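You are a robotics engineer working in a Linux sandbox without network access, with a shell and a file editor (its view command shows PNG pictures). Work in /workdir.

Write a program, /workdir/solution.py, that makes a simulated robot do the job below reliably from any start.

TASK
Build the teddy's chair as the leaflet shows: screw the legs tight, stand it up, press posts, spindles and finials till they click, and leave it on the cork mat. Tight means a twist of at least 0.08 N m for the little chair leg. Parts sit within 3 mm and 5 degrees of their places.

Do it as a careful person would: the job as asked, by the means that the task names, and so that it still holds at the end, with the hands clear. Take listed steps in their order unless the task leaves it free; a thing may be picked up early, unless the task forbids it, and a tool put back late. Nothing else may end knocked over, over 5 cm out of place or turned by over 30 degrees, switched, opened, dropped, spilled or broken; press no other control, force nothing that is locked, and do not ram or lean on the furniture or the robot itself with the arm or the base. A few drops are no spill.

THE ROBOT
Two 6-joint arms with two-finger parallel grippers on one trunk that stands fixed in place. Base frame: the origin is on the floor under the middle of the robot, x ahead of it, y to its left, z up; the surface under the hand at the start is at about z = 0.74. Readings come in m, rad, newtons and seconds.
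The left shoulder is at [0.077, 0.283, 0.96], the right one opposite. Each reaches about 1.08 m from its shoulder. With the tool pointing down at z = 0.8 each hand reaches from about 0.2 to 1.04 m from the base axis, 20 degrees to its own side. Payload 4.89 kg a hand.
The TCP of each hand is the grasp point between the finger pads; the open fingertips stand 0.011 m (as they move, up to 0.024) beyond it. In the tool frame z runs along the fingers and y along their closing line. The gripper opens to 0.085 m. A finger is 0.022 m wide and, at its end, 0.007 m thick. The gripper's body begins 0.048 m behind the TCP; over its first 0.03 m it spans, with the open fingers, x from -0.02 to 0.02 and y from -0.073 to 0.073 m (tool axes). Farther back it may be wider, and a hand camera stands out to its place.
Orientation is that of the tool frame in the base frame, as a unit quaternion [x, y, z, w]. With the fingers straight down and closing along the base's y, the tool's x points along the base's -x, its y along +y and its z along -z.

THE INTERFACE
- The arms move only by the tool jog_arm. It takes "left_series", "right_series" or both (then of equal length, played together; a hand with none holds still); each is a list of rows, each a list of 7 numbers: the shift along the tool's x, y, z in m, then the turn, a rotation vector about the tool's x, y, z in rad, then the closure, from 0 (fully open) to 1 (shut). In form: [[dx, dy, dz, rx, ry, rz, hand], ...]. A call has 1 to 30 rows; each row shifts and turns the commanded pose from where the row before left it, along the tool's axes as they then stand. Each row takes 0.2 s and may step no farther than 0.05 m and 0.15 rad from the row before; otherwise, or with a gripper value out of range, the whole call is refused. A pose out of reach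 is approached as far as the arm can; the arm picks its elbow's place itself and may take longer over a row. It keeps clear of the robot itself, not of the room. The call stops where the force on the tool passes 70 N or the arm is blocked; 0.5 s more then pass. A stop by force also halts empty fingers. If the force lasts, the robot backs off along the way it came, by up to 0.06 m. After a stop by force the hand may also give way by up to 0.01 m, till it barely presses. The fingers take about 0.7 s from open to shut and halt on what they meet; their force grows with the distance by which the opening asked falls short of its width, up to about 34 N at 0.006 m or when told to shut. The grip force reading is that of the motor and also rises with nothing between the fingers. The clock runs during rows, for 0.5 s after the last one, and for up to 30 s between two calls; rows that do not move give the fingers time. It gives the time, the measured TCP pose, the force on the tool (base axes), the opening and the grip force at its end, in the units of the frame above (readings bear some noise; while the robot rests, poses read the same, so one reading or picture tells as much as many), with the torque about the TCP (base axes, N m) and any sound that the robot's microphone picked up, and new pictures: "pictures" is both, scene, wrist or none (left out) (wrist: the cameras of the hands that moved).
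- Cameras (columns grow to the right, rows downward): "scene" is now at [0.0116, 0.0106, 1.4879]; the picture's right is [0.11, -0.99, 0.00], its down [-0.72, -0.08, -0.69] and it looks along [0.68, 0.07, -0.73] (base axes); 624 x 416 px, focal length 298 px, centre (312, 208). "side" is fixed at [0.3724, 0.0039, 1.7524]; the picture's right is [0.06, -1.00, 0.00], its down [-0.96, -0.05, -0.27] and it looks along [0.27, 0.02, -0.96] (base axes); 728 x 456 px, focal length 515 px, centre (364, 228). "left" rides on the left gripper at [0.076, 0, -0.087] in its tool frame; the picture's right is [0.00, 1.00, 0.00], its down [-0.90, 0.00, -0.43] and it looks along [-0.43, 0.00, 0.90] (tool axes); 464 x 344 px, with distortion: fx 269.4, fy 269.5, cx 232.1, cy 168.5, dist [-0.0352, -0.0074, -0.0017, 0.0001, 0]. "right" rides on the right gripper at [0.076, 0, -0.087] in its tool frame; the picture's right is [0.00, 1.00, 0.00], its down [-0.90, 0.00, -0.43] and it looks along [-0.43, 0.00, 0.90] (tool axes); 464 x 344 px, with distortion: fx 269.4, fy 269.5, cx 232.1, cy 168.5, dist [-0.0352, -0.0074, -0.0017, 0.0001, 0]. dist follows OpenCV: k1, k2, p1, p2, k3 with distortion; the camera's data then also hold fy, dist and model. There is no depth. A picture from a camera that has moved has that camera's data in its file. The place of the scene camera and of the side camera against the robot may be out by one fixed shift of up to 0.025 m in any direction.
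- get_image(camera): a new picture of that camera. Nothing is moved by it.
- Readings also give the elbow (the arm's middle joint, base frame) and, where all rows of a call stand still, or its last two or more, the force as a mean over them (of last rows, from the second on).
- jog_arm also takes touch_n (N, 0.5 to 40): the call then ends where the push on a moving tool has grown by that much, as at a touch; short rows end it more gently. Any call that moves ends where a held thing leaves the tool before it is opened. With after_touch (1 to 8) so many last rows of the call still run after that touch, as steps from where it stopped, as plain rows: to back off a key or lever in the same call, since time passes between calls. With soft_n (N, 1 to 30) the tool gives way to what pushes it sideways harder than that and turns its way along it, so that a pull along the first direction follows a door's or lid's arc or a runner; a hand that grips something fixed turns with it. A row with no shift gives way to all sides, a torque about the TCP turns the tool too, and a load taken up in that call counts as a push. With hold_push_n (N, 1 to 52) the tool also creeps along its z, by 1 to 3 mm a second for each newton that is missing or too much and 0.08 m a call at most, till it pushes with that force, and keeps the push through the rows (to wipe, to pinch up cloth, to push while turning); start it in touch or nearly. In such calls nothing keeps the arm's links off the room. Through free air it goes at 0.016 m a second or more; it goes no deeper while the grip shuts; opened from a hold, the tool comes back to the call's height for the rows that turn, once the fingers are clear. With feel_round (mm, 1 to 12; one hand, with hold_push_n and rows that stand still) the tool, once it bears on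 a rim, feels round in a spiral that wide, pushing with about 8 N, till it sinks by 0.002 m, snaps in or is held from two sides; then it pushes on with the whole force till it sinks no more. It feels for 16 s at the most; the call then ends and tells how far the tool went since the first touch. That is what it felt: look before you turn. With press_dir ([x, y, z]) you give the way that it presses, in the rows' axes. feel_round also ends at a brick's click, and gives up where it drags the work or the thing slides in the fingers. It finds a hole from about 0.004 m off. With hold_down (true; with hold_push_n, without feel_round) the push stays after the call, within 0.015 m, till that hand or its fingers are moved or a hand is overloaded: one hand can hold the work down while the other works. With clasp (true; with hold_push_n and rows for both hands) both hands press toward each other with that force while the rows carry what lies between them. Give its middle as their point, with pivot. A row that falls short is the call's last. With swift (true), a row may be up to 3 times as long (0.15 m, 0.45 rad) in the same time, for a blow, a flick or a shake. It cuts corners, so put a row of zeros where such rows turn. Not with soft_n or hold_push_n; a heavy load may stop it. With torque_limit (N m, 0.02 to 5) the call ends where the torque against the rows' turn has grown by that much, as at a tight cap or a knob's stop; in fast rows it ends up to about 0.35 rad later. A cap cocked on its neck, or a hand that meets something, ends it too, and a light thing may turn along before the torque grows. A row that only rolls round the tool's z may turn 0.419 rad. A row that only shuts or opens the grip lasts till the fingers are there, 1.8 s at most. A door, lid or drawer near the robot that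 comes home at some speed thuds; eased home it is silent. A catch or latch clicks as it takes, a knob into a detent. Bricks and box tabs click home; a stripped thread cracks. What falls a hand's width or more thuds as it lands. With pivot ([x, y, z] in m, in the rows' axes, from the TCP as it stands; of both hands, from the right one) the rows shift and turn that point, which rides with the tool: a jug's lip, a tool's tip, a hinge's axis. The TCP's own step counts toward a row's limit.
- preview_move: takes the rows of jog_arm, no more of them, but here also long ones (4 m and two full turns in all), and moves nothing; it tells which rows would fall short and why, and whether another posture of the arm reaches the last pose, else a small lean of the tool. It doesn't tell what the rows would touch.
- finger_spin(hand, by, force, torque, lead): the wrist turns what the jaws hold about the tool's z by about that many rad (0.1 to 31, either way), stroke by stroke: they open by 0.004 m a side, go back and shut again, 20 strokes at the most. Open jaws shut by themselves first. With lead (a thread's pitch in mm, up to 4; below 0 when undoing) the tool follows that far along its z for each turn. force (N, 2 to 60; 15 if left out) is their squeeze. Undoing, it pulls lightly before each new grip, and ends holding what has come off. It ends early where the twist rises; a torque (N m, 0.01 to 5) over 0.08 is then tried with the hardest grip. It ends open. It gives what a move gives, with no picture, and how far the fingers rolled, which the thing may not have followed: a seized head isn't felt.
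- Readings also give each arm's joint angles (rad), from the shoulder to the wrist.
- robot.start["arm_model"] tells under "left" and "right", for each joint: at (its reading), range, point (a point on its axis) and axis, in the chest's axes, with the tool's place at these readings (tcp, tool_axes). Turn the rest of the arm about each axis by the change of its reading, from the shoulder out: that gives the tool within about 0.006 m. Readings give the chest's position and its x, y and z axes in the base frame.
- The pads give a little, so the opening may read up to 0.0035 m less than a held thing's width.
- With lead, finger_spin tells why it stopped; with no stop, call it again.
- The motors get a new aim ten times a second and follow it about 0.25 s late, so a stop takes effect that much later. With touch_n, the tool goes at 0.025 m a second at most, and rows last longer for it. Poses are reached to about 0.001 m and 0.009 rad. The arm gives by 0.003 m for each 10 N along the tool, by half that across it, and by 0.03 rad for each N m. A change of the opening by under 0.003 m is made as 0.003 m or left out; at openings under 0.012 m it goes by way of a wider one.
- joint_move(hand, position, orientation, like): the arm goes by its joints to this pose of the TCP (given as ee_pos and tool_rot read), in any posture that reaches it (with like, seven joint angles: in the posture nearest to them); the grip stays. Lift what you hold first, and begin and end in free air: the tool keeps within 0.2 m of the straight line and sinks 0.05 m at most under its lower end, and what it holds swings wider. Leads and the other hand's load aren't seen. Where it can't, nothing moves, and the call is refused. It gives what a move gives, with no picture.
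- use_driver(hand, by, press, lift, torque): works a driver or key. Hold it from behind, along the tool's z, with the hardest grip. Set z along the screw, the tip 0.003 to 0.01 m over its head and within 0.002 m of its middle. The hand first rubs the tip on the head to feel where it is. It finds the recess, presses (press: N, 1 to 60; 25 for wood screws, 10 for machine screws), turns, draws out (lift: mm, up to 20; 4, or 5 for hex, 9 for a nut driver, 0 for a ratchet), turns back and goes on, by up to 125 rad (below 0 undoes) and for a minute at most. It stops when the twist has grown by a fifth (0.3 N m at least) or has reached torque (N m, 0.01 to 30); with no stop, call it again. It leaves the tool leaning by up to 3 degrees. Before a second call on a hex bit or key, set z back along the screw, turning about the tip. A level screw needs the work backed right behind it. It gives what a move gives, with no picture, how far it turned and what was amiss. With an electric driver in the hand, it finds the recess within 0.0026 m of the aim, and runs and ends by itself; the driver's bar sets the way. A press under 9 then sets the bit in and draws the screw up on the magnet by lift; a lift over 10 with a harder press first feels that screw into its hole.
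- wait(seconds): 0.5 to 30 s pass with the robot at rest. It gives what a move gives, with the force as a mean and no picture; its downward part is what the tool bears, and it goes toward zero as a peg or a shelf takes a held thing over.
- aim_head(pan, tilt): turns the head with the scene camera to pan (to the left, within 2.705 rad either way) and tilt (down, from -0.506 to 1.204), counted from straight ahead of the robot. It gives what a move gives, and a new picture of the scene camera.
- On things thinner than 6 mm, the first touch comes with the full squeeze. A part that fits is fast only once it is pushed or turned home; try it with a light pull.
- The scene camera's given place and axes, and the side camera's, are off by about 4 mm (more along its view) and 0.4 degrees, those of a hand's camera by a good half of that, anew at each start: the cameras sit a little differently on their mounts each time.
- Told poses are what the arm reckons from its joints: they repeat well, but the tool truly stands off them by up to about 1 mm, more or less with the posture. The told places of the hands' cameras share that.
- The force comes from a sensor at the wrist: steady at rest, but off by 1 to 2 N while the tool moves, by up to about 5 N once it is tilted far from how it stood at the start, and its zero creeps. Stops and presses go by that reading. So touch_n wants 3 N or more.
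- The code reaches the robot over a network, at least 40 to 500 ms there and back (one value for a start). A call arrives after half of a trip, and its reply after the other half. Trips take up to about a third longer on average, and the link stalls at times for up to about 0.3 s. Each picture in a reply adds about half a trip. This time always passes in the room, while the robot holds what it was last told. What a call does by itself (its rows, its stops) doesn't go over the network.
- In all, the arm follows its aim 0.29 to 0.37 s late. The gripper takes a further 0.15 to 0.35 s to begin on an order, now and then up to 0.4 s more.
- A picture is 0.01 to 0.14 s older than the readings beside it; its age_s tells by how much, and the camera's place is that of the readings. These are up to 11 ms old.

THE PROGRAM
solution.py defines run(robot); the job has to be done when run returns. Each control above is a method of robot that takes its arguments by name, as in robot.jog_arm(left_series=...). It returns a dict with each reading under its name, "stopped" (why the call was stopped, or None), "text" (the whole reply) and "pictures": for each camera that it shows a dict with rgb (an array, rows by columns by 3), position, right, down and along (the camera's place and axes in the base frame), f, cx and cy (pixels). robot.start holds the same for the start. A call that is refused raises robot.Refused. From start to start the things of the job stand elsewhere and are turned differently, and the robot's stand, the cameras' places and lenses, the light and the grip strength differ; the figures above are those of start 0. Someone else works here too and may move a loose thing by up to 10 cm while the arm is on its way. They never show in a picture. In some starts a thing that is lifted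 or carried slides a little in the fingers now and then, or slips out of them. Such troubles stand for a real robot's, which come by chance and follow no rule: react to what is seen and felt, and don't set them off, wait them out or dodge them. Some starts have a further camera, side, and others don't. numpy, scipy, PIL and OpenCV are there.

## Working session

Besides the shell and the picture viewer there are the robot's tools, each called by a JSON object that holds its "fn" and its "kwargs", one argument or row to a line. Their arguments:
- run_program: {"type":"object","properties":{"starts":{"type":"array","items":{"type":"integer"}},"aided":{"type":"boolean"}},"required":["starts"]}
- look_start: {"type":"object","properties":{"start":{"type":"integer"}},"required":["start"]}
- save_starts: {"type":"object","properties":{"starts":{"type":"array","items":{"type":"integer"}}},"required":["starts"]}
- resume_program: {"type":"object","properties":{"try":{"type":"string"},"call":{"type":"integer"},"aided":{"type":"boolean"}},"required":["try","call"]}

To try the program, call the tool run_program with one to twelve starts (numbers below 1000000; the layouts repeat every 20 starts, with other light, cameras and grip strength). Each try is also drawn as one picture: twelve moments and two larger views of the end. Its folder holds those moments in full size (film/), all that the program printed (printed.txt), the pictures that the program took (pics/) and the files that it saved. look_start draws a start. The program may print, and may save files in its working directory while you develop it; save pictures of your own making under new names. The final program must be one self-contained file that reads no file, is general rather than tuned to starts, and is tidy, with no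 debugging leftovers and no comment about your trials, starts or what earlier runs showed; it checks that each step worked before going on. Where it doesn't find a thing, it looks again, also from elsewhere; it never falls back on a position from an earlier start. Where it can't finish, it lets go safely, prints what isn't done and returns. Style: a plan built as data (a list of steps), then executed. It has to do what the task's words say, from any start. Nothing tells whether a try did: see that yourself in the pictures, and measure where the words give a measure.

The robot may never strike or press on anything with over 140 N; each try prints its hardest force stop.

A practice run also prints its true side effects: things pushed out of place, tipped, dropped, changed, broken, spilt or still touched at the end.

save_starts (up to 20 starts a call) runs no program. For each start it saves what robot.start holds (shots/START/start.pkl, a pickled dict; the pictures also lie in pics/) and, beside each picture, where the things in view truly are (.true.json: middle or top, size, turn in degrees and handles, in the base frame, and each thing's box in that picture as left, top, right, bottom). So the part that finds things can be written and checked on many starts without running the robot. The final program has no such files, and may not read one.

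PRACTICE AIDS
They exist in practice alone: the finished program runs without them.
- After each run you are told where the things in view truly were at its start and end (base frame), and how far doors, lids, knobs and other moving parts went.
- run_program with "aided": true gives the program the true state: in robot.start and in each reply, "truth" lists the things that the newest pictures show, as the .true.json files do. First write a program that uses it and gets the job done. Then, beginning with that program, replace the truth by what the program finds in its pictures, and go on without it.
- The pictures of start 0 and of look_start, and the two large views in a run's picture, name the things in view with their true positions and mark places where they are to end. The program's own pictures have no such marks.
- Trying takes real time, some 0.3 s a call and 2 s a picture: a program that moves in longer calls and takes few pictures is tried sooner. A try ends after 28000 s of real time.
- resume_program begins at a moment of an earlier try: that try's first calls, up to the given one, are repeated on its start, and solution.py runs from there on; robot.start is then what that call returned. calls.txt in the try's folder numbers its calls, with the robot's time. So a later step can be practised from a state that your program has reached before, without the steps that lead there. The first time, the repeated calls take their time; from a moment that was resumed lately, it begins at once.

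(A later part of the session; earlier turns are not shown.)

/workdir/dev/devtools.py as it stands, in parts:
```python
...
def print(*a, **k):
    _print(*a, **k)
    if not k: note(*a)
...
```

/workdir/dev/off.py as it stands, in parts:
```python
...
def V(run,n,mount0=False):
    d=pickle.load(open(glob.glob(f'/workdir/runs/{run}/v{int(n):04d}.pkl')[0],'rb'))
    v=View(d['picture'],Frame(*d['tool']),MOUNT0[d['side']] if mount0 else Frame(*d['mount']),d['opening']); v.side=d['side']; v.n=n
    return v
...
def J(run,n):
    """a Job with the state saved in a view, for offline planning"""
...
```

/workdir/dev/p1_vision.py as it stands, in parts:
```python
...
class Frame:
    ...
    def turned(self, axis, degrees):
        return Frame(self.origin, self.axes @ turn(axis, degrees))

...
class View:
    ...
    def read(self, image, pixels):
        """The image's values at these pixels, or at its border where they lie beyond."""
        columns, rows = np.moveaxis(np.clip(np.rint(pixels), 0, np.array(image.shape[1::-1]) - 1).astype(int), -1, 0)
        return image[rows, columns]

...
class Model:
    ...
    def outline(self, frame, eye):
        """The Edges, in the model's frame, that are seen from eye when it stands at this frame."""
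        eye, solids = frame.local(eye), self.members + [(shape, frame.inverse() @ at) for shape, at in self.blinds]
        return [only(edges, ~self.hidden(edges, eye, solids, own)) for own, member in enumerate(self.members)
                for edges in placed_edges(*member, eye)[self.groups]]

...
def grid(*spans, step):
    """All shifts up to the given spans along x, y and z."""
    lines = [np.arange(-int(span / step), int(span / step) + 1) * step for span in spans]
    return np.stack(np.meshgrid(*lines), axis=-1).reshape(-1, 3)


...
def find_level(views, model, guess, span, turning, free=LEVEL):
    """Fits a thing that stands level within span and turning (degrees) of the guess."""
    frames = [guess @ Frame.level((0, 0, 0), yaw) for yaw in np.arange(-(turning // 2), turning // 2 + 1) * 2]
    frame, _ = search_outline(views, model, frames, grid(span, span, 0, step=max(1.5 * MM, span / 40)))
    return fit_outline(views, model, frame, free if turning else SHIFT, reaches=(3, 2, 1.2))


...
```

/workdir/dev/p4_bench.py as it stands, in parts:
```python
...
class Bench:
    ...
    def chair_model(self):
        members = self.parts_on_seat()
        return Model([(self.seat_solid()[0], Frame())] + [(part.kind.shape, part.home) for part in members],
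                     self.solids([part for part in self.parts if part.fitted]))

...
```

{"fn": "run_program", "kwargs": {
  "starts": [33,34,35,36,37,38,39,40,41,42,43,44]
}}

```text
start 33: the program ran to its end; ended at 1371 s after 570 calls; force stops 0; side effects: none; picture: runs/026_start33/film.png
truly, at the start (base frame, m): cork mat top [0.759, 0.011, 0.744], turned -71.0 degrees; little chair seat middle [0.759, 0.011, 0.753], turned 109.0 degrees; armrest middle [0.792, 0.262, 0.773], turned -102.0 degrees; armrest middle [0.722, 0.367, 0.773], turned -12.0 degrees; top rail middle [0.63, -0.355, 0.777], turned -90.0 degrees; little chair leg middle [0.856, 0.374, 0.818], turned -102.0 degrees; little chair leg middle [0.843, 0.311, 0.818], turned -102.0 degrees; little chair leg middle [0.793, 0.388, 0.818], turned -102.0 degrees; little chair leg middle [0.779, 0.324, 0.818], turned -102.0 degrees; back post middle [0.81, -0.295, 0.824], turned -90.0 degrees; back post middle [0.81, -0.415, 0.824], turned -90.0 degrees; short arm post middle [0.695, -0.295, 0.789], turned -90.0 degrees; short arm post middle [0.695, -0.415, 0.789], turned -90.0 degrees; back spindle middle [0.753, -0.295, 0.821], turned -90.0 degrees; back spindle middle [0.78, -0.355, 0.821], turned -90.0 degrees; back spindle middle [0.753, -0.415, 0.821], turned -90.0 degrees
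truly, at the end (base frame, m): cork mat top [0.76, 0.015, 0.744], turned -71.0 degrees; little chair seat middle [0.738, 0.01, 0.878], turned 100.0 degrees; armrest middle [0.719, 0.074, 0.952], turned 101.0 degrees; armrest middle [0.743, -0.056, 0.952], turned 100.0 degrees; top rail middle [0.681, -0.001, 1.029], turned 100.0 degrees; little chair leg middle [0.688, 0.05, 0.811], turned -88.0 degrees; little chair leg middle [0.788, -0.03, 0.811], turned -90.0 degrees; little chair leg middle [0.705, -0.045, 0.811], turned -86.0 degrees; little chair leg middle [0.771, 0.065, 0.811], turned -88.0 degrees; back post middle [0.669, 0.065, 0.951], turned -79.0 degrees; back post middle [0.693, -0.065, 0.951], turned -80.0 degrees; short arm post middle [0.76, 0.081, 0.916], turned -169.0 degrees; short arm post middle [0.784, -0.049, 0.916], turned 10.0 degrees; back spindle middle [0.675, 0.031, 0.949], turned 10.0 degrees; back spindle middle [0.687, -0.032, 0.949], turned 10.0 degrees; back spindle middle [0.681, 0.0, 0.949], turned 10.0 degrees
press in part 7 (short post): the short post did not go in
press in part 8 (short post): the short post did not go in
press in part 12 (spindle): the spindle did not click
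The chair is built and stands on the mat.

start 34: the program ran to its end; ended at 1284 s after 487 calls; force stops 0; side effects: none; picture: runs/026_start34/film.png
truly, at the start (base frame, m): cork mat top [0.642, -0.026, 0.744], turned -75.0 degrees; little chair seat middle [0.642, -0.026, 0.753], turned 105.0 degrees; armrest middle [0.747, 0.238, 0.773], turned -72.0 degrees; armrest middle [0.634, 0.293, 0.773], turned 18.0 degrees; top rail middle [0.58, -0.355, 0.777], turned -90.0 degrees; little chair leg middle [0.746, 0.367, 0.818], turned -72.0 degrees; little chair leg middle [0.767, 0.305, 0.818], turned -72.0 degrees; little chair leg middle [0.685, 0.347, 0.818], turned -72.0 degrees; little chair leg middle [0.705, 0.285, 0.818], turned -72.0 degrees; back post middle [0.76, -0.295, 0.824], turned -90.0 degrees; back post middle [0.76, -0.415, 0.824], turned -90.0 degrees; short arm post middle [0.645, -0.295, 0.789], turned -90.0 degrees; short arm post middle [0.645, -0.415, 0.789], turned -90.0 degrees; back spindle middle [0.703, -0.295, 0.821], turned -90.0 degrees; back spindle middle [0.73, -0.355, 0.821], turned -90.0 degrees; back spindle middle [0.703, -0.415, 0.821], turned -90.0 degrees
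truly, at the end (base frame, m): cork mat top [0.644, -0.026, 0.744], turned -75.0 degrees; little chair seat middle [0.645, -0.024, 0.878], turned 94.0 degrees; armrest middle [0.633, 0.042, 0.952], turned 94.0 degrees; armrest middle [0.642, -0.089, 0.952], turned 94.0 degrees; top rail middle [0.587, -0.028, 1.029], turned 94.0 degrees; little chair leg middle [0.599, 0.021, 0.811], turned -93.0 degrees; little chair leg middle [0.69, -0.069, 0.811], turned -92.0 degrees; little chair leg middle [0.606, -0.075, 0.811], turned -92.0 degrees; little chair leg middle [0.683, 0.027, 0.811], turned -94.0 degrees; back post middle [0.582, 0.038, 0.951], turned -85.0 degrees; back post middle [0.591, -0.094, 0.951], turned -86.0 degrees; short arm post middle [0.675, 0.044, 0.916], turned -175.0 degrees; short arm post middle [0.684, -0.087, 0.916], turned 4.0 degrees; back spindle middle [0.584, 0.004, 0.949], turned 4.0 degrees; back spindle middle [0.589, -0.06, 0.949], turned 4.0 degrees; back spindle middle [0.587, -0.028, 0.949], turned 4.0 degrees
The chair is built and stands on the mat.

start 35: the program ran to its end; ended at 2168 s after 806 calls; force stops 0; side effects: none; picture: runs/026_start35/film.png
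truly, at the start (base frame, m): cork mat top [0.655, -0.01, 0.744], turned -69.0 degrees; little chair seat middle [0.655, -0.01, 0.753], turned 111.0 degrees; armrest middle [0.69, 0.224, 0.773], turned -99.0 degrees; armrest middle [0.615, 0.325, 0.773], turned -9.0 degrees; top rail middle [0.58, -0.355, 0.777], turned -90.0 degrees; little chair leg middle [0.748, 0.339, 0.818], turned -99.0 degrees; little chair leg middle [0.738, 0.275, 0.818], turned -99.0 degrees; little chair leg middle [0.684, 0.349, 0.818], turned -99.0 degrees; little chair leg middle [0.674, 0.285, 0.818], turned -99.0 degrees; back post middle [0.76, -0.295, 0.824], turned -90.0 degrees; back post middle [0.76, -0.415, 0.824], turned -90.0 degrees; short arm post middle [0.645, -0.295, 0.789], turned -90.0 degrees; short arm post middle [0.645, -0.415, 0.789], turned -90.0 degrees; back spindle middle [0.703, -0.295, 0.821], turned -90.0 degrees; back spindle middle [0.73, -0.355, 0.821], turned -90.0 degrees; back spindle middle [0.703, -0.415, 0.821], turned -90.0 degrees
truly, at the end (base frame, m): cork mat top [0.661, -0.011, 0.744], turned -70.0 degrees; little chair seat middle [0.658, -0.006, 0.878], turned 94.0 degrees; armrest middle [0.646, 0.059, 0.952], turned 93.0 degrees; armrest middle [0.655, -0.072, 0.952], turned 94.0 degrees; top rail middle [0.6, -0.01, 1.029], turned 94.0 degrees; little chair leg middle [0.612, 0.039, 0.811], turned -93.0 degrees; little chair leg middle [0.703, -0.051, 0.811], turned -94.0 degrees; little chair leg middle [0.619, -0.057, 0.811], turned -95.0 degrees; little chair leg middle [0.696, 0.045, 0.811], turned -94.0 degrees; back post middle [0.595, 0.056, 0.951], turned -86.0 degrees; back post middle [0.604, -0.076, 0.951], turned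 -86.0 degrees; short arm post middle [0.688, 0.062, 0.916], turned -175.0 degrees; short arm post middle [0.697, -0.07, 0.916], turned 155.0 degrees; back spindle middle [0.598, 0.022, 0.949], turned 4.0 degrees; back spindle middle [0.602, -0.042, 0.949], turned 4.0 degrees; back spindle middle [0.6, -0.01, 0.949], turned 4.0 degrees
screw in part 3 (leg): the leg did not go in
screw in part 3 (leg): the leg is not seen well in the hand
screw in part 3 (leg): the leg is not seen well in the hand
press in part 8 (short post): the right hand lost what it held
put on part 14 (top rail): the top rail did not go in
put on part 14 (top rail): the top rail did not go in
press in part 16 (finial): the finial did not go in
The chair is built and stands on the mat.

start 36: the program ran to its end; ended at 1178 s after 528 calls; force stops 0; side effects: none; picture: runs/026_start36/film.png
truly, at the start (base frame, m): cork mat top [0.663, -0.054, 0.744], turned -104.0 degrees; little chair seat middle [0.663, -0.054, 0.753], turned 76.0 degrees; armrest middle [0.728, 0.207, 0.773], turned -100.0 degrees; armrest middle [0.655, 0.31, 0.773], turned -10.0 degrees; top rail middle [0.58, -0.405, 0.777], turned -90.0 degrees; little chair leg middle [0.788, 0.322, 0.818], turned -100.0 degrees; little chair leg middle [0.777, 0.258, 0.818], turned -100.0 degrees; little chair leg middle [0.724, 0.333, 0.818], turned -100.0 degrees; little chair leg middle [0.713, 0.269, 0.818], turned -100.0 degrees; back post middle [0.76, -0.345, 0.824], turned -90.0 degrees; back post middle [0.76, -0.465, 0.824], turned -90.0 degrees; short arm post middle [0.645, -0.345, 0.789], turned -90.0 degrees; short arm post middle [0.645, -0.465, 0.789], turned -90.0 degrees; back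 spindle middle [0.703, -0.345, 0.821], turned -90.0 degrees; back spindle middle [0.73, -0.405, 0.821], turned -90.0 degrees; back spindle middle [0.703, -0.465, 0.821], turned -90.0 degrees
truly, at the end (base frame, m): cork mat top [0.665, -0.053, 0.744], turned -104.0 degrees; little chair seat middle [0.666, -0.054, 0.878], turned 75.0 degrees; armrest middle [0.676, 0.011, 0.952], turned 75.0 degrees; armrest middle [0.643, -0.116, 0.952], turned 75.0 degrees; top rail middle [0.61, -0.039, 1.029], turned 75.0 degrees; little chair leg middle [0.638, 0.003, 0.811], turned -112.0 degrees; little chair leg middle [0.695, -0.111, 0.811], turned -112.0 degrees; little chair leg middle [0.614, -0.09, 0.811], turned -113.0 degrees; little chair leg middle [0.719, -0.018, 0.811], turned -111.0 degrees; back post middle [0.627, 0.024, 0.951], turned -104.0 degrees; back post middle [0.594, -0.103, 0.951], turned -105.0 degrees; short arm post middle [0.717, 0.001, 0.916], turned 166.0 degrees; short arm post middle [0.684, -0.127, 0.916], turned -15.0 degrees; back spindle middle [0.618, -0.009, 0.949], turned -14.0 degrees; back spindle middle [0.602, -0.071, 0.949], turned -15.0 degrees; back spindle middle [0.61, -0.04, 0.949], turned -14.0 degrees
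The chair is built and stands on the mat.

start 37: the program ran to its end; ended at 1210 s after 515 calls; force stops 0; side effects: none; picture: runs/026_start37/film.png
truly, at the start (base frame, m): cork mat top [0.656, -0.077, 0.744], turned -74.0 degrees; little chair seat middle [0.656, -0.077, 0.753], turned 106.0 degrees; armrest middle [0.733, 0.177, 0.773], turned -98.0 degrees; armrest middle [0.656, 0.277, 0.773], turned -8.0 degrees; top rail middle [0.58, -0.405, 0.777], turned -90.0 degrees; little chair leg middle [0.79, 0.293, 0.818], turned -98.0 degrees; little chair leg middle [0.781, 0.229, 0.818], turned -98.0 degrees; little chair leg middle [0.726, 0.302, 0.818], turned -98.0 degrees; little chair leg middle [0.716, 0.238, 0.818], turned -98.0 degrees; back post middle [0.76, -0.345, 0.824], turned -90.0 degrees; back post middle [0.76, -0.465, 0.824], turned -90.0 degrees; short arm post middle [0.645, -0.345, 0.789], turned -90.0 degrees; short arm post middle [0.645, -0.465, 0.789], turned -90.0 degrees; back spindle middle [0.703, -0.345, 0.821], turned -90.0 degrees; back spindle middle [0.73, -0.405, 0.821], turned -90.0 degrees; back spindle middle [0.703, -0.465, 0.821], turned -90.0 degrees
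truly, at the end (base frame, m): cork mat top [0.658, -0.078, 0.744], turned -74.0 degrees; little chair seat middle [0.661, -0.077, 0.878], turned 95.0 degrees; armrest middle [0.65, -0.012, 0.952], turned 95.0 degrees; armrest middle [0.66, -0.143, 0.952], turned 94.0 degrees; top rail middle [0.604, -0.082, 1.029], turned 94.0 degrees; little chair leg middle [0.616, -0.032, 0.811], turned -96.0 degrees; little chair leg middle [0.707, -0.121, 0.811], turned -95.0 degrees; little chair leg middle [0.623, -0.128, 0.811], turned -90.0 degrees; little chair leg middle [0.699, -0.025, 0.811], turned -93.0 degrees; back post middle [0.598, -0.016, 0.951], turned -85.0 degrees; back post middle [0.609, -0.147, 0.951], turned -85.0 degrees; short arm post middle [0.691, -0.008, 0.916], turned -176.0 degrees; short arm post middle [0.702, -0.14, 0.916], turned 4.0 degrees; back spindle middle [0.601, -0.05, 0.949], turned 5.0 degrees; back spindle middle [0.606, -0.113, 0.949], turned 5.0 degrees; back spindle middle [0.604, -0.081, 0.949], turned 5.0 degrees
The chair is built and stands on the mat.

start 38: the program did not end by itself; ended at 1107 s after 511 calls; force stops 0; side effects: none; picture: runs/026_start38/film.png
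truly, at the start (base frame, m): cork mat top [0.766, -0.062, 0.744], turned -115.0 degrees; little chair seat middle [0.766, -0.062, 0.753], turned 65.0 degrees; armrest middle [0.748, 0.217, 0.773], turned -120.0 degrees; armrest middle [0.715, 0.339, 0.773], turned -30.0 degrees; top rail middle [0.63, -0.405, 0.777], turned -90.0 degrees; little chair leg middle [0.845, 0.303, 0.818], turned -120.0 degrees; little chair leg middle [0.812, 0.247, 0.818], turned -120.0 degrees; little chair leg middle [0.789, 0.336, 0.818], turned -120.0 degrees; little chair leg middle [0.756, 0.28, 0.818], turned -120.0 degrees; back post middle [0.81, -0.345, 0.824], turned -90.0 degrees; back post middle [0.81, -0.465, 0.824], turned -90.0 degrees; short arm post middle [0.695, -0.345, 0.789], turned -90.0 degrees; short arm post middle [0.695, -0.465, 0.789], turned -90.0 degrees; back spindle middle [0.753, -0.345, 0.821], turned -90.0 degrees; back spindle middle [0.78, -0.405, 0.821], turned -90.0 degrees; back spindle middle [0.753, -0.465, 0.821], turned -90.0 degrees
truly, at the end (base frame, m): cork mat top [0.767, -0.061, 0.744], turned -115.0 degrees; little chair seat middle [0.758, -0.027, 0.878], turned 64.0 degrees; armrest middle [0.78, 0.036, 0.952], turned 65.0 degrees; armrest middle [0.724, -0.083, 0.952], turned 65.0 degrees; top rail middle [0.706, -0.002, 1.029], turned 64.0 degrees; little chair leg middle [0.74, 0.034, 0.811], turned -123.0 degrees; little chair leg middle [0.775, -0.089, 0.811], turned -128.0 degrees; little chair leg middle [0.699, -0.052, 0.811], turned -123.0 degrees; little chair leg middle [0.816, -0.002, 0.811], turned -121.0 degrees; back post middle [0.734, 0.057, 0.951], turned -115.0 degrees; back post middle [0.677, -0.062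, 0.951], turned -116.0 degrees; short arm post middle [0.818, 0.017, 0.916], turned 154.0 degrees; short arm post middle [0.761, -0.102, 0.916], turned -26.0 degrees; back spindle middle [0.719, 0.027, 0.949], turned -25.0 degrees; back spindle middle [0.691, -0.031, 0.949], turned -25.0 degrees; back spindle middle [0.705, -0.002, 0.949], turned -26.0 degrees

start 39: the program ran to its end; ended at 1216 s after 541 calls; force stops 0; side effects: none; picture: runs/026_start39/film.png
truly, at the start (base frame, m): cork mat top [0.739, 0.045, 0.744], turned -66.0 degrees; little chair seat middle [0.739, 0.045, 0.753], turned 114.0 degrees; armrest middle [0.746, 0.311, 0.773], turned -99.0 degrees; armrest middle [0.67, 0.412, 0.773], turned -9.0 degrees; top rail middle [0.63, -0.305, 0.777], turned -90.0 degrees; little chair leg middle [0.804, 0.427, 0.818], turned -99.0 degrees; little chair leg middle [0.794, 0.363, 0.818], turned -99.0 degrees; little chair leg middle [0.739, 0.437, 0.818], turned -99.0 degrees; little chair leg middle [0.73, 0.372, 0.818], turned -99.0 degrees; back post middle [0.81, -0.245, 0.824], turned -90.0 degrees; back post middle [0.81, -0.365, 0.824], turned -90.0 degrees; short arm post middle [0.695, -0.245, 0.789], turned -90.0 degrees; short arm post middle [0.695, -0.365, 0.789], turned -90.0 degrees; back spindle middle [0.753, -0.245, 0.821], turned -90.0 degrees; back spindle middle [0.78, -0.305, 0.821], turned -90.0 degrees; back spindle middle [0.753, -0.365, 0.821], turned -90.0 degrees
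truly, at the end (base frame, m): cork mat top [0.741, 0.045, 0.744], turned -65.0 degrees; little chair seat middle [0.74, 0.025, 0.878], turned 95.0 degrees; armrest middle [0.728, 0.09, 0.952], turned 95.0 degrees; armrest middle [0.74, -0.041, 0.952], turned 95.0 degrees; top rail middle [0.682, 0.02, 1.029], turned 95.0 degrees; little chair leg middle [0.695, 0.069, 0.811], turned -94.0 degrees; little chair leg middle [0.786, -0.019, 0.811], turned -93.0 degrees; little chair leg middle [0.703, -0.027, 0.811], turned -92.0 degrees; little chair leg middle [0.778, 0.076, 0.811], turned -94.0 degrees; back post middle [0.677, 0.086, 0.951], turned -85.0 degrees; back post middle [0.688, -0.046, 0.951], turned -85.0 degrees; short arm post middle [0.77, 0.094, 0.916], turned -175.0 degrees; short arm post middle [0.781, -0.038, 0.916], turned 5.0 degrees; back spindle middle [0.68, 0.052, 0.949], turned 5.0 degrees; back spindle middle [0.685, -0.012, 0.949], turned 5.0 degrees; back spindle middle [0.683, 0.02, 0.949], turned 5.0 degrees
screw in part 4 (leg): the leg did not go in
The chair is built and stands on the mat.

start 40: the program ran to its end; ended at 1375 s after 546 calls; force stops 0; side effects: none; picture: runs/026_start40/film.png
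truly, at the start (base frame, m): cork mat top [0.718, 0.102, 0.744], turned -110.0 degrees; little chair seat middle [0.718, 0.102, 0.753], turned 70.0 degrees; armrest middle [0.729, 0.32, 0.773], turned -90.0 degrees; armrest middle [0.64, 0.408, 0.773], turned 0.0 degrees; top rail middle [0.58, -0.255, 0.777], turned -90.0 degrees; little chair leg middle [0.769, 0.443, 0.818], turned -90.0 degrees; little chair leg middle [0.769, 0.378, 0.818], turned -90.0 degrees; little chair leg middle [0.704, 0.443, 0.818], turned -90.0 degrees; little chair leg middle [0.704, 0.378, 0.818], turned -90.0 degrees; back post middle [0.76, -0.195, 0.824], turned -90.0 degrees; back post middle [0.76, -0.315, 0.824], turned -90.0 degrees; short arm post middle [0.645, -0.195, 0.789], turned -90.0 degrees; short arm post middle [0.645, -0.315, 0.789], turned -90.0 degrees; back spindle middle [0.703, -0.195, 0.821], turned -90.0 degrees; back spindle middle [0.73, -0.255, 0.821], turned -90.0 degrees; back spindle middle [0.703, -0.315, 0.821], turned -90.0 degrees
truly, at the end (base frame, m): cork mat top [0.72, 0.103, 0.744], turned -110.0 degrees; little chair seat middle [0.686, 0.075, 0.878], turned 70.0 degrees; armrest middle [0.703, 0.14, 0.952], turned 71.0 degrees; armrest middle [0.659, 0.016, 0.952], turned 70.0 degrees; top rail middle [0.632, 0.095, 1.029], turned 70.0 degrees; little chair leg middle [0.663, 0.135, 0.811], turned -119.0 degrees; little chair leg middle [0.71, 0.016, 0.811], turned -117.0 degrees; little chair leg middle [0.631, 0.044, 0.811], turned -119.0 degrees; little chair leg middle [0.742, 0.107, 0.811], turned -117.0 degrees; back post middle [0.654, 0.157, 0.951], turned -110.0 degrees; back post middle [0.61, 0.033, 0.951], turned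 -110.0 degrees; short arm post middle [0.742, 0.126, 0.916], turned 161.0 degrees; short arm post middle [0.697, 0.002, 0.916], turned -19.0 degrees; back spindle middle [0.643, 0.125, 0.949], turned -19.0 degrees; back spindle middle [0.621, 0.065, 0.949], turned -19.0 degrees; back spindle middle [0.632, 0.095, 0.949], turned -19.0 degrees
screw in part 4 (leg): the leg did not go in
press in part 8 (short post): the short post did not go in
The chair is built and stands on the mat.

start 41: the program ran to its end; ended at 1309 s after 561 calls; force stops 0; side effects: none; picture: runs/026_start41/film.png
truly, at the start (base frame, m): cork mat top [0.69, -0.131, 0.744], turned -79.0 degrees; little chair seat middle [0.69, -0.131, 0.753], turned 101.0 degrees; armrest middle [0.765, 0.148, 0.773], turned -95.0 degrees; armrest middle [0.683, 0.244, 0.773], turned -5.0 degrees; top rail middle [0.63, -0.455, 0.777], turned -90.0 degrees; little chair leg middle [0.816, 0.268, 0.818], turned -95.0 degrees; little chair leg middle [0.81, 0.203, 0.818], turned -95.0 degrees; little chair leg middle [0.751, 0.273, 0.818], turned -95.0 degrees; little chair leg middle [0.745, 0.209, 0.818], turned -95.0 degrees; back post middle [0.81, -0.395, 0.824], turned -90.0 degrees; back post middle [0.81, -0.515, 0.824], turned -90.0 degrees; short arm post middle [0.695, -0.395, 0.789], turned -90.0 degrees; short arm post middle [0.695, -0.515, 0.789], turned -90.0 degrees; back spindle middle [0.753, -0.395, 0.821], turned -90.0 degrees; back spindle middle [0.78, -0.455, 0.821], turned -90.0 degrees; back spindle middle [0.753, -0.515, 0.821], turned -90.0 degrees
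truly, at the end (base frame, m): cork mat top [0.692, -0.132, 0.744], turned -79.0 degrees; little chair seat middle [0.687, -0.111, 0.878], turned 60.0 degrees; armrest middle [0.714, -0.05, 0.952], turned 60.0 degrees; armrest middle [0.648, -0.164, 0.952], turned 60.0 degrees; top rail middle [0.636, -0.082, 1.029], turned 60.0 degrees; little chair leg middle [0.674, -0.048, 0.811], turned -130.0 degrees; little chair leg middle [0.699, -0.173, 0.811], turned -125.0 degrees; little chair leg middle [0.627, -0.131, 0.811], turned -127.0 degrees; little chair leg middle [0.747, -0.09, 0.811], turned -130.0 degrees; back post middle [0.669, -0.025, 0.951], turned -120.0 degrees; back post middle [0.604, -0.139, 0.951], turned -120.0 degrees; short arm post middle [0.75, -0.071, 0.916], turned 150.0 degrees; short arm post middle [0.684, -0.185, 0.916], turned -30.0 degrees; back spindle middle [0.653, -0.054, 0.949], turned -30.0 degrees; back spindle middle [0.621, -0.11, 0.949], turned -30.0 degrees; back spindle middle [0.637, -0.082, 0.949], turned -30.0 degrees
The chair is built and stands on the mat.

start 42: the program ran to its end; ended at 1181 s after 513 calls; force stops 0; side effects: none; picture: runs/026_start42/film.png
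truly, at the start (base frame, m): cork mat top [0.692, -0.154, 0.744], turned -91.0 degrees; little chair seat middle [0.692, -0.154, 0.753], turned 89.0 degrees; armrest middle [0.692, 0.119, 0.773], turned -92.0 degrees; armrest middle [0.605, 0.211, 0.773], turned -2.0 degrees; top rail middle [0.58, -0.455, 0.777], turned -90.0 degrees; little chair leg middle [0.736, 0.241, 0.818], turned -92.0 degrees; little chair leg middle [0.734, 0.176, 0.818], turned -92.0 degrees; little chair leg middle [0.671, 0.243, 0.818], turned -92.0 degrees; little chair leg middle [0.669, 0.178, 0.818], turned -92.0 degrees; back post middle [0.76, -0.395, 0.824], turned -90.0 degrees; back post middle [0.76, -0.515, 0.824], turned -90.0 degrees; short arm post middle [0.645, -0.395, 0.789], turned -90.0 degrees; short arm post middle [0.645, -0.515, 0.789], turned -90.0 degrees; back spindle middle [0.703, -0.395, 0.821], turned -90.0 degrees; back spindle middle [0.73, -0.455, 0.821], turned -90.0 degrees; back spindle middle [0.703, -0.515, 0.821], turned -90.0 degrees
truly, at the end (base frame, m): cork mat top [0.694, -0.154, 0.744], turned -91.0 degrees; little chair seat middle [0.682, -0.122, 0.878], turned 55.0 degrees; armrest middle [0.715, -0.065, 0.952], turned 55.0 degrees; armrest middle [0.638, -0.173, 0.952], turned 55.0 degrees; top rail middle [0.635, -0.089, 1.029], turned 55.0 degrees; little chair leg middle [0.675, -0.059, 0.811], turned -132.0 degrees; little chair leg middle [0.689, -0.186, 0.811], turned -133.0 degrees; little chair leg middle [0.62, -0.138, 0.811], turned -130.0 degrees; little chair leg middle [0.744, -0.107, 0.811], turned -134.0 degrees; back post middle [0.673, -0.035, 0.951], turned -124.0 degrees; back post middle [0.597, -0.143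, 0.951], turned -125.0 degrees; short arm post middle [0.749, -0.088, 0.916], turned 145.0 degrees; short arm post middle [0.673, -0.197, 0.916], turned -35.0 degrees; back spindle middle [0.653, -0.063, 0.949], turned -35.0 degrees; back spindle middle [0.616, -0.115, 0.949], turned -35.0 degrees; back spindle middle [0.635, -0.089, 0.949], turned -35.0 degrees
The chair is built and stands on the mat.

start 43: the program ran to its end; ended at 1100 s after 497 calls; force stops 0; side effects: none; picture: runs/026_start43/film.png
truly, at the start (base frame, m): cork mat top [0.656, 0.018, 0.744], turned -77.0 degrees; little chair seat middle [0.656, 0.018, 0.753], turned 103.0 degrees; armrest middle [0.759, 0.29, 0.773], turned -64.0 degrees; armrest middle [0.64, 0.33, 0.773], turned 26.0 degrees; top rail middle [0.58, -0.305, 0.777], turned -90.0 degrees; little chair leg middle [0.741, 0.418, 0.818], turned -64.0 degrees; little chair leg middle [0.769, 0.36, 0.818], turned -64.0 degrees; little chair leg middle [0.682, 0.39, 0.818], turned -64.0 degrees; little chair leg middle [0.711, 0.331, 0.818], turned -64.0 degrees; back post middle [0.76, -0.245, 0.824], turned -90.0 degrees; back post middle [0.76, -0.365, 0.824], turned -90.0 degrees; short arm post middle [0.645, -0.245, 0.789], turned -90.0 degrees; short arm post middle [0.645, -0.365, 0.789], turned -90.0 degrees; back spindle middle [0.703, -0.245, 0.821], turned -90.0 degrees; back spindle middle [0.73, -0.305, 0.821], turned -90.0 degrees; back spindle middle [0.703, -0.365, 0.821], turned -90.0 degrees
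truly, at the end (base frame, m): cork mat top [0.658, 0.018, 0.744], turned -77.0 degrees; little chair seat middle [0.658, 0.02, 0.878], turned 94.0 degrees; armrest middle [0.647, 0.085, 0.952], turned 94.0 degrees; armrest middle [0.657, -0.047, 0.952], turned 94.0 degrees; top rail middle [0.6, 0.016, 1.029], turned 95.0 degrees; little chair leg middle [0.613, 0.064, 0.811], turned -91.0 degrees; little chair leg middle [0.704, -0.025, 0.811], turned -93.0 degrees; little chair leg middle [0.62, -0.031, 0.811], turned -97.0 degrees; little chair leg middle [0.697, 0.071, 0.811], turned -96.0 degrees; back post middle [0.595, 0.081, 0.951], turned -85.0 degrees; back post middle [0.605, -0.051, 0.951], turned -85.0 degrees; short arm post middle [0.688, 0.088, 0.916], turned -176.0 degrees; short arm post middle [0.698, -0.044, 0.916], turned 4.0 degrees; back spindle middle [0.598, 0.047, 0.949], turned 5.0 degrees; back spindle middle [0.603, -0.017, 0.949], turned 4.0 degrees; back spindle middle [0.6, 0.015, 0.949], turned 4.0 degrees
The chair is built and stands on the mat.

start 44: the program ran to its end; ended at 1915 s after 650 calls; force stops 1, the hardest at 73 N; side effects: none; picture: runs/026_start44/film.png
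truly, at the start (base frame, m): cork mat top [0.757, -0.058, 0.744], turned -112.0 degrees; little chair seat middle [0.757, -0.058, 0.753], turned 68.0 degrees; armrest middle [0.759, 0.193, 0.773], turned -85.0 degrees; armrest middle [0.661, 0.272, 0.773], turned 5.0 degrees; top rail middle [0.63, -0.405, 0.777], turned -90.0 degrees; little chair leg middle [0.787, 0.319, 0.818], turned -85.0 degrees; little chair leg middle [0.793, 0.254, 0.818], turned -85.0 degrees; little chair leg middle [0.722, 0.313, 0.818], turned -85.0 degrees; little chair leg middle [0.728, 0.248, 0.818], turned -85.0 degrees; back post middle [0.81, -0.345, 0.824], turned -90.0 degrees; back post middle [0.81, -0.465, 0.824], turned -90.0 degrees; short arm post middle [0.695, -0.345, 0.789], turned -90.0 degrees; short arm post middle [0.695, -0.465, 0.789], turned -90.0 degrees; back spindle middle [0.753, -0.345, 0.821], turned -90.0 degrees; back spindle middle [0.78, -0.405, 0.821], turned -90.0 degrees; back spindle middle [0.753, -0.465, 0.821], turned -90.0 degrees
truly, at the end (base frame, m): cork mat top [0.757, -0.061, 0.744], turned -112.0 degrees; little chair seat middle [0.744, -0.047, 0.878], turned 47.0 degrees; armrest middle [0.785, 0.005, 0.952], turned 47.0 degrees; armrest middle [0.695, -0.091, 0.952], turned 47.0 degrees; top rail middle [0.701, -0.008, 1.029], turned 47.0 degrees; little chair leg middle [0.746, 0.016, 0.811], turned -140.0 degrees; little chair leg middle [0.742, -0.111, 0.811], turned -139.0 degrees; little chair leg middle [0.68, -0.054, 0.811], turned -138.0 degrees; little chair leg middle [0.807, -0.041, 0.811], turned -138.0 degrees; back post middle [0.746, 0.04, 0.951], turned -132.0 degrees; back post middle [0.656, -0.056, 0.951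], turned -133.0 degrees; short arm post middle [0.814, -0.023, 0.916], turned 76.0 degrees; short arm post middle [0.724, -0.119, 0.916], turned -43.0 degrees; back spindle middle [0.723, 0.016, 0.949], turned -43.0 degrees; back spindle middle [0.679, -0.031, 0.949], turned -43.0 degrees; back spindle middle [0.701, -0.008, 0.949], turned 137.0 degrees
press in part 7 (short post): the right hand lost what it held
press in part 12 (spindle): the right arm does not get to [ 0.7  -0.01  1.04]: stopped in row 1 (right hand): the force on the tool passed its limit at 73 N (the readings are from after the stop); the commanded pose is now the measured one
press in part 12 (spindle): the seat is not seen well enough
press in part 12 (spindle): the spindle is not seen well in the hand
The chair is built and stands on the mat.
```

```bash
cd /workdir; cat runs/026_start38/printed.txt | tail -20; tail -12 runs/026_start38/log.txt; tail -8 runs/026_start38/calls.txt | cut -c1-250; ls runs/026_start38 | head -5; ls runs/026_start38 | grep -v '^v\|^state'
```

```text
#484 t=1063.3 TEXT heard: snap
#484 t=1063.3 push 13 [ 676.5  -62.1 1064.2] [ 0.4 -0.1 12.3]
#488 t=1067.8 STEP 22 press in part 16 (finial)
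#490 t=1073.8 tray 1.0 [ 0.3  -0.09  0.  ]
#490 t=1073.8 part finial 0.96 [-0.16  0.18  0.  ] 0.0
#496 t=1082.1 grip 0.0181
#497 t=1083.8 carry 19 [809, 807, 807, 807, 807, 807, 807, 807, 807, 819, 857, 895, 933, 971, 1009, 1047, 1085, 1085, 1093] 0
#499 t=1089.9 seat 0.83 0.73 [757.8 -27.4 887. ] mm, yaw 154.71, tilt 0.00 [-0.36  0.7   0.  ]
#503 t=1097.3 touch True [0.03 0.4  1.6 ]
#504 t=1099.2 TEXT heard: snap
#504 t=1099.2 push 13 [ 733.4   57.4 1063.4] [-0.1  0.5 12. ]
#509 t=1104.8 STEP 23 look the chair over
504 1099.2 s jog_arm
505 1100.3 s jog_arm
506 1101.2 s jog_arm
507 1102.2 s jog_arm
508 1103.7 s jog_arm
509 1104.8 s jog_arm
510 1106.1 s jog_arm
511 1107.0 s jog_arm
calls.txt
film
film.png
log.txt
pics
calls.txt
film
film.png
log.txt
pics
printed.txt
solution.py
trace.txt
```

View /workdir/runs/026_start38/film.png

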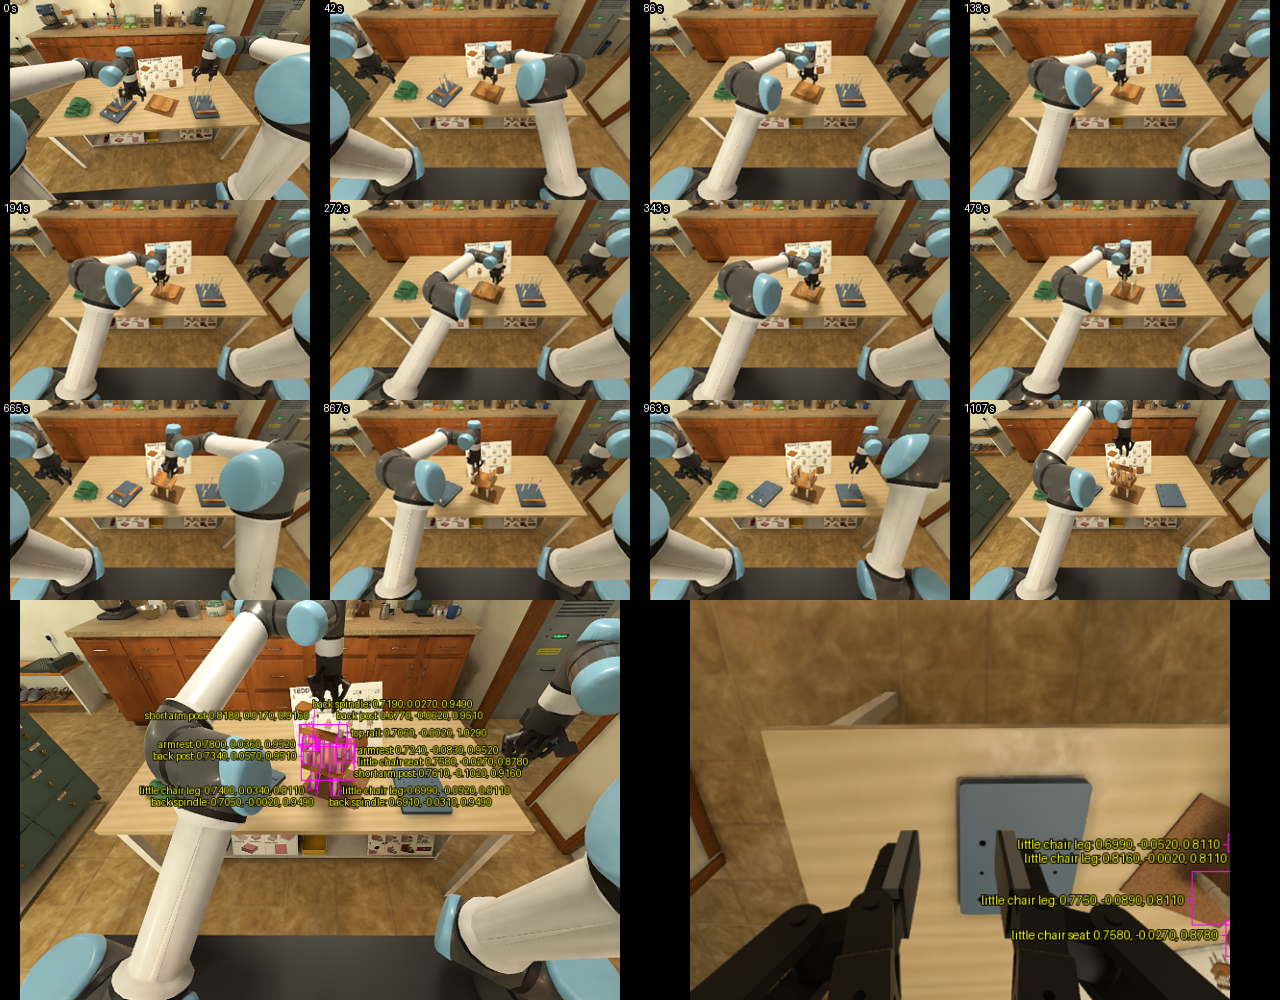

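```bash
cd /workdir && ls -la runs/026_start38/printed.txt runs/026_start38/v05*; cat runs/026_start38/printed.txt; free -m; cat > tmp/mem1.py <<'E'
exec(open('/workdir/dev/off.py').read())
import resource
j=J('026_start38',511); v=V('026_start38',511)
model=j.chair_model()
print(sum(len(e.points) for e in model.outline(j.seat,v.camera.origin)), len(grid(.13,.13,0,step=.13/40)))
t=time.time()
g=[find_level([v],model,j.seat.turned('z',yaw),130*MM,46).frame for yaw in (0,90)]
print(time.time()-t,g,resource.getrusage(resource.RUSAGE_SELF).ru_maxrss/1e3,'MB')
E
python3 tmp/mem1.py
```

```text
-rw-r--r-- 1 agent agent      0 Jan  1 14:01 runs/026_start38/printed.txt
-rw-r--r-- 1 agent agent 481994 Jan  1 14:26 runs/026_start38/v0511.pkl
               total        used        free      shared  buff/cache   available
Mem:            3984         355        3568          13         299        3628
Swap:              0           0           0
615 6561
54.68348526954651 [[757.5 -27.2 887. ] mm, yaw 154.69, tilt 0.00, [747.8 -35.8 887. ] mm, yaw -114.10, tilt 0.00] 918.476 MB
```

```bash
cd /workdir && dmesg 2>&1 | tail -3; cat /sys/fs/cgroup/memory.events 2>/dev/null; grep -n "TROUBLE" runs/026_start44/log.txt; awk '/STEP 18/,/STEP 19/' runs/026_start44/log.txt | cut -c1-220 | head -90
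```

```text
bash: line 455: dmesg: command not found
104:#282 t=771.9 TROUBLE
174:#466 t=1287.7 TROUBLE
182:#477 t=1342.0 TROUBLE
185:#485 t=1389.9 TROUBLE
#455 t=1257.4 STEP 18 press in part 12 (spindle)
#457 t=1263.6 tray 0.98 [ 0.19 -0.29  0.  ]
#457 t=1263.6 part spindle 0.93 [-0.42 -0.42  0.  ] 0.0
#460 t=1271.8 grip 0.0105
#461 t=1273.8 carry 26 [908, 908, 908, 908, 908, 908, 908, 908, 908, 908, 888, 888, 888, 888, 915, 953, 991, 1029, 1067, 1105, 1105, 1105, 1105, 1105, 1067, 1035] -1
press in part 12 (spindle): the right arm does not get to [ 0.7  -0.01  1.04]: stopped in row 1 (right hand): the force on the tool passed its limit at 73 N (the readings are from after the stop); the commanded pose is n
#466 t=1287.7 TROUBLE
#469 t=1294.5 carry 3 [1168, 1130, 1092] 0
#471 t=1298.5 seat 0.19 0.11 [748.6 -41.3 887. ] mm, yaw 143.17, tilt 0.00 [2.58 9.37 0.  ]
#473 t=1303.4 find seat [(0.68, 0.85), (0.33, 0.83), (0.3, 0.31), (0.33, 0.46)] [747.6 -47.6 886.1] mm, yaw 140.70, tilt 0.00 [755.6 -34.5 887. ] mm, yaw 149.80, tilt 0.00
#473 t=1303.4 carry 5 [1150, 1112, 1074, 1057, 1035] 0
#475 t=1337.5 seat 0.41 0.35 [742.2 -43.7 887. ] mm, yaw 140.47, tilt 0.00 [6.68 0.51 0.  ]
#477 t=1342.0 find seat [(0.71, 0.68), (0.33, 0.57), (0.31, 0.31), (0.31, 0.3)] [743.5 -47.7 886.6] mm, yaw 137.15, tilt 0.00 [747.6 -47.6 887. ] mm, yaw 140.70, tilt 0.00
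press in part 12 (spindle): the seat is not seen well enough
#477 t=1342.0 TROUBLE
#485 t=1389.9 examined 0.4 [-15.36  -3.62 -14.9 ] 11.895890784493515
press in part 12 (spindle): the spindle is not seen well in the hand
#485 t=1389.9 TROUBLE
#492 t=1415.1 laid False [ 0.28  0.12 -6.6 ]
#498 t=1432.8 freely [(0.22, 0.24), (0.13, 0.15)]
#498 t=1432.8 closely right Fit(frame=[ 746.2 -469.   888.5] mm, yaw 179.58, tilt 179.44, share=0.24043715846994534, shares=array([0.24]))
#500 t=1439.0 find seat [(0.82, 0.74), (0.29, 0.62), (0.21, 0.28), (0.26, 0.39)] [743.4 -48.  886.7] mm, yaw 137.03, tilt 0.00 [743.5 -47.7 887. ] mm, yaw 137.15, tilt 0.00
#526 t=1526.0 freely [(1.5, 0.9), (1.36, 0.8)]
#526 t=1526.0 lead 2.18 [ 695.48 -466.29  776.91] [ 0.98 -0.01 -0.2 ] 5 0.9
#526 t=1526.0 freely [(0.81, 0.54), (0.88, 0.53)]
#526 t=1526.0 lead 0.18 [1150.23 -188.47  755.72] [0.03 0.98 0.22] 1 0.53
#526 t=1526.0 suspects [(0.9, array([ 690., -466.,  777.])), (0.53, array([1153., -195.,  748.])), (0.24, array([ 753., -347.,  822.])), (0.26, array([ 750., -466.,  830.])), (0.3, array([701.,  -7., 954.])), (0.29, arra
#530 t=1570.1 freely [(1.7, 0.86), (1.11, 0.4)]
#530 t=1570.1 closely right Fit(frame=[ 630.9 -466.3  789.1] mm, yaw -0.53, tilt 101.39, share=0.8631578947368421, shares=array([0.86]))
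#530 t=1570.1 grasp 4.8 right [-14.     0.13  42.  ] [ 1.   -0.01  0.  ] [0. 0. 0.] (-165.7054290773627, 0.2556711554891532)
#534 t=1606.2 grip 0.0112 [-0.45  0.57  0.02]
#540 t=1623.2 examined 0.73 [0.83 1.23 1.15] 0.5567877910542974
#548 t=1639.9 taken 0.0105 [-1.6  0.3 -0.9] [ 1.  -0.9  1.2]
#551 t=1648.8 carry 19 [1152, 1114, 1076, 1038, 1000, 962, 924, 906, 907, 908, 902, 940, 978, 1016, 1054, 1092, 1130, 1168, 1130] -45
#554 t=1661.0 seat 0.87 0.8 [742.8 -47.1 887. ] mm, yaw 137.31, tilt 0.00 [ 1.06 -0.23  0.  ]
#557 t=1670.6 touch True [ 0.15 -0.43  2.18]
#558 t=1672.9 push 13 [700.9  -8.6 980.1] [ 0.7 -0.5 13.7]
#559 t=1675.2 push 21 [700.9  -8.3 973.1] [ 0.  -0.3 14.8]
#565 t=1684.2 seat 0.81 0.8 [742.9 -47.3 887. ] mm, yaw 137.25, tilt 0.00 [-0.19  0.12  0.  ]
#569 t=1692.8 TEXT heard: snap
#569 t=1692.8 push 25 [ 701.    -8.2 1043.3] [-1.4 -0.2 25. ]
#573 t=1698.9 STEP 19 press in part 13 (spindle)
```

```bash
cd /workdir && awk '/STEP 13/,/STEP 15/' runs/026_start33/log.txt | cut -c1-200 | head -60;  awk '/STEP 18/,/STEP 19/' runs/026_start33/log.txt | cut -c1-200 | head -60
```

```text
#278 t=690.4 STEP 13 press in part 7 (short post)
#280 t=695.5 tray 0.96 [0.43 0.93 0.  ]
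#280 t=695.5 part short post 0.71 [-0.41 -0.03  0.  ] 0.0
#284 t=703.6 grip 0.0165
#285 t=705.4 carry 22 [858, 858, 858, 858, 838, 838, 856, 894, 932, 970, 970, 985, 990, 1029, 1020, 1010, 985, 985, 985, 985, 985, 985] 2
#287 t=712.7 seat 0.9 0.83 [746.6  16.  887. ] mm, yaw -174.32, tilt 0.00 [-1.   -0.38  0.  ]
#290 t=719.2 touch True [-0.15 -0.63 25.3 ]
#293 t=724.7 gauge 24.10006916585039
press in part 7 (short post): the short post did not go in
#293 t=724.7 TROUBLE
#296 t=731.5 carry 5 [1124, 1086, 1048, 1010, 1009] 0
#298 t=735.5 seat 0.88 0.81 [746.4  15.4 887. ] mm, yaw -174.35, tilt 0.00 [0.34 0.58 0.  ]
#301 t=744.5 touch True [ 0.31 -0.3   1.5 ]
#302 t=746.6 push 13 [775.3  84.4 953.8] [-1.1 -0.6 13. ]
#303 t=748.7 TEXT heard: snap
#303 t=748.7 push 21 [775.4  84.4 952.7] [-1.2 -0.5 21.4]
#308 t=755.2 STEP 14 press in part 8 (short post)
#310 t=761.6 tray 0.9 [-0.48 -0.45  0.  ]
#310 t=761.6 part short post 0.64 [-0.73 -0.46  0.  ] 0.0
#313 t=768.4 grip 0.0165
#314 t=770.2 carry 24 [858, 858, 858, 858, 858, 858, 858, 858, 858, 865, 865, 858, 838, 838, 838, 838, 846, 884, 922, 960, 998, 998, 985, 985] -43
#316 t=777.7 seat 0.85 0.76 [746.4  14.8 887. ] mm, yaw -175.00, tilt 0.00 [-0.    0.55  0.  ]
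#320 t=787.2 touch True [-0.22  0.45  4.9 ]
#321 t=804.6 felt [-1.22 -1.05  4.7 ]
#324 t=809.5 gauge 3.6043781078058945
press in part 8 (short post): the short post did not go in
#324 t=809.5 TROUBLE
#327 t=816.1 carry 3 [1103, 1065, 1027] 0
#329 t=819.6 seat 0.88 0.75 [738.8   8.9 887. ] mm, yaw -169.62, tilt 0.00 [8.07 5.26 0.  ]
#332 t=828.1 touch True [-0.41  0.02  3.5 ]
#333 t=830.2 TEXT heard: snap
#333 t=830.2 push 13 [785.2 -49.3 934.6] [-1.9 -1.7 11.1]
#337 t=835.7 STEP 15 put on part 9 (armrest)
#440 t=1071.3 STEP 18 press in part 12 (spindle)
#442 t=1077.4 tray 0.93 [-0.15 -0.76  0.  ]
#442 t=1077.4 part spindle 0.6 [ 0.28 -1.08  0.  ] 0.0
#445 t=1084.8 grip 0.0105
#446 t=1086.7 carry 23 [908, 908, 908, 908, 908, 908, 908, 908, 908, 908, 909, 947, 985, 1023, 1061, 1099, 1137, 1175, 1175, 1175, 1175, 1137, 1099] 0
#448 t=1094.8 seat 0.79 0.89 [739.3   9.2 887. ] mm, yaw -169.63, tilt 0.00 [-0.11 -0.43  0.  ]
#452 t=1105.1 touch True [-0.17  0.36  1.31]
#453 t=1107.2 push 13 [682.9  -1.8 979.3] [-1.4 -1.3 13.8]
#454 t=1109.2 push 21 [682.6  -1.5 979.1] [-0.8 -0.8 21. ]
#462 t=1119.6 seat 0.69 0.86 [739.4   9.4 887. ] mm, yaw -169.57, tilt 0.00 [-0.08 -0.15  0.  ]
#467 t=1128.3 push 25 [ 683.6   -0.7 1042.8] [-0.5 -0.8 22.5]
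#468 t=1130.4 push 33 [ 683.3   -0.7 1042.7] [-1.  -0.8 32.8]
#469 t=1132.5 push 42 [ 683.6   -0.7 1042.4] [-1.1 -0.6 42. ]
#470 t=1134.5 push 52 [ 683.1   -1.2 1041.9] [-1.3 -0.9 51.2]
press in part 12 (spindle): the spindle did not click
#475 t=1141.8 TROUBLE
#481 t=1151.0 seat 0.71 0.88 [738.    9.2 887. ] mm, yaw -169.46, tilt 0.00 [ 1.39 -0.03  0.  ]
#488 t=1161.9 TEXT heard: snap
#488 t=1161.9 push 25 [ 680.7   -1.1 1043.2] [-0.6 -1.9 23.9]
#492 t=1167.0 STEP 19 press in part 13 (spindle)
```

```bash
cd /workdir && sed -n 458,478p runs/026_start44/calls.txt; awk '/STEP 17/,/STEP 18/' runs/026_start44/log.txt | cut -c1-220; ls runs/026_start44/v04[5-9]*; cat dev/views.py; python3 dev/views.py tmp/a.png 1 3 026_start44 457 471 473 475 477 484
```

```text
458 1265.1 s jog_arm
459 1270.0 s jog_arm
460 1271.8 s jog_arm
461 1273.8 s jog_arm
462 1281.4 s jog_arm
463 1283.1 s jog_arm
464 1284.5 s jog_arm
465 1286.2 s jog_arm
466 1287.7 s jog_arm
467 1289.8 s wait
468 1291.7 s wait
469 1294.5 s jog_arm
470 1297.3 s jog_arm
471 1298.5 s jog_arm
472 1302.1 s jog_arm
473 1303.4 s jog_arm
474 1336.2 s jog_arm
475 1337.5 s jog_arm
476 1340.7 s jog_arm
477 1342.0 s jog_arm
478 1374.0 s wait
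#437 t=1208.3 STEP 17 press in part 11 (spindle)
#440 t=1218.5 tray 1.0 [-0.8   0.51  0.  ]
#440 t=1218.5 part spindle 0.95 [-0.25  0.06  0.  ] 0.0
#444 t=1228.1 grip 0.0105
#445 t=1230.2 carry 26 [908, 908, 908, 908, 888, 888, 888, 888, 892, 892, 892, 892, 921, 959, 997, 1035, 1035, 1035, 1035, 1035, 1035, 1035, 1035, 1035, 1067, 1105] 89
#447 t=1239.1 seat 0.84 0.75 [755.6 -34.5 887. ] mm, yaw 149.80, tilt 0.00 [-1.15  0.68  0.  ]
#450 t=1248.9 touch True [-0.05  0.36  1.5 ]
#451 t=1251.3 TEXT heard: snap
#451 t=1251.3 push 13 [721.9  23.  978.9] [-0.4 -1.9 10.4]
#455 t=1257.4 STEP 18 press in part 12 (spindle)
runs/026_start44/v0457.pkl
runs/026_start44/v0471.pkl
runs/026_start44/v0473.pkl
runs/026_start44/v0475.pkl
runs/026_start44/v0477.pkl
runs/026_start44/v0483.pkl
runs/026_start44/v0485.pkl
runs/026_start44/v0496.pkl
runs/026_start44/v0498.pkl
import sys,pickle,glob,cv2,numpy as np
# views.py out scale cols run n1 n2 ...
out,sc,cols,run=sys.argv[1],float(sys.argv[2]),int(sys.argv[3]),sys.argv[4]
sys.path.insert(0,'dev'); from vis import sheet
ims=[]
for n in sys.argv[5:]:
    d=pickle.load(open(glob.glob(f'runs/{run}/v{int(n):04d}.pkl')[0],'rb'))
    im=cv2.resize(np.ascontiguousarray(d['picture']['rgb'][::-1,::-1,::-1]),None,fx=sc,fy=sc,interpolation=cv2.INTER_CUBIC)
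    cv2.putText(im,f"{n} {d['side']} w={d['opening']}",(5,im.shape[0]-8),0,0.5,(0,255,255),1); ims.append(im)
sheet(out,ims,cols)Traceback (most recent call last):
  File "/workdir/dev/views.py", line 7, in <module>
    d=pickle.load(open(glob.glob(f'runs/{run}/v{int(n):04d}.pkl')[0],'rb'))
                       ~~~~~~~~~~~~~~~~~~~~~~~~~~~~~~~~~~~~~~~~~~^^^
IndexError: list index out of range
```

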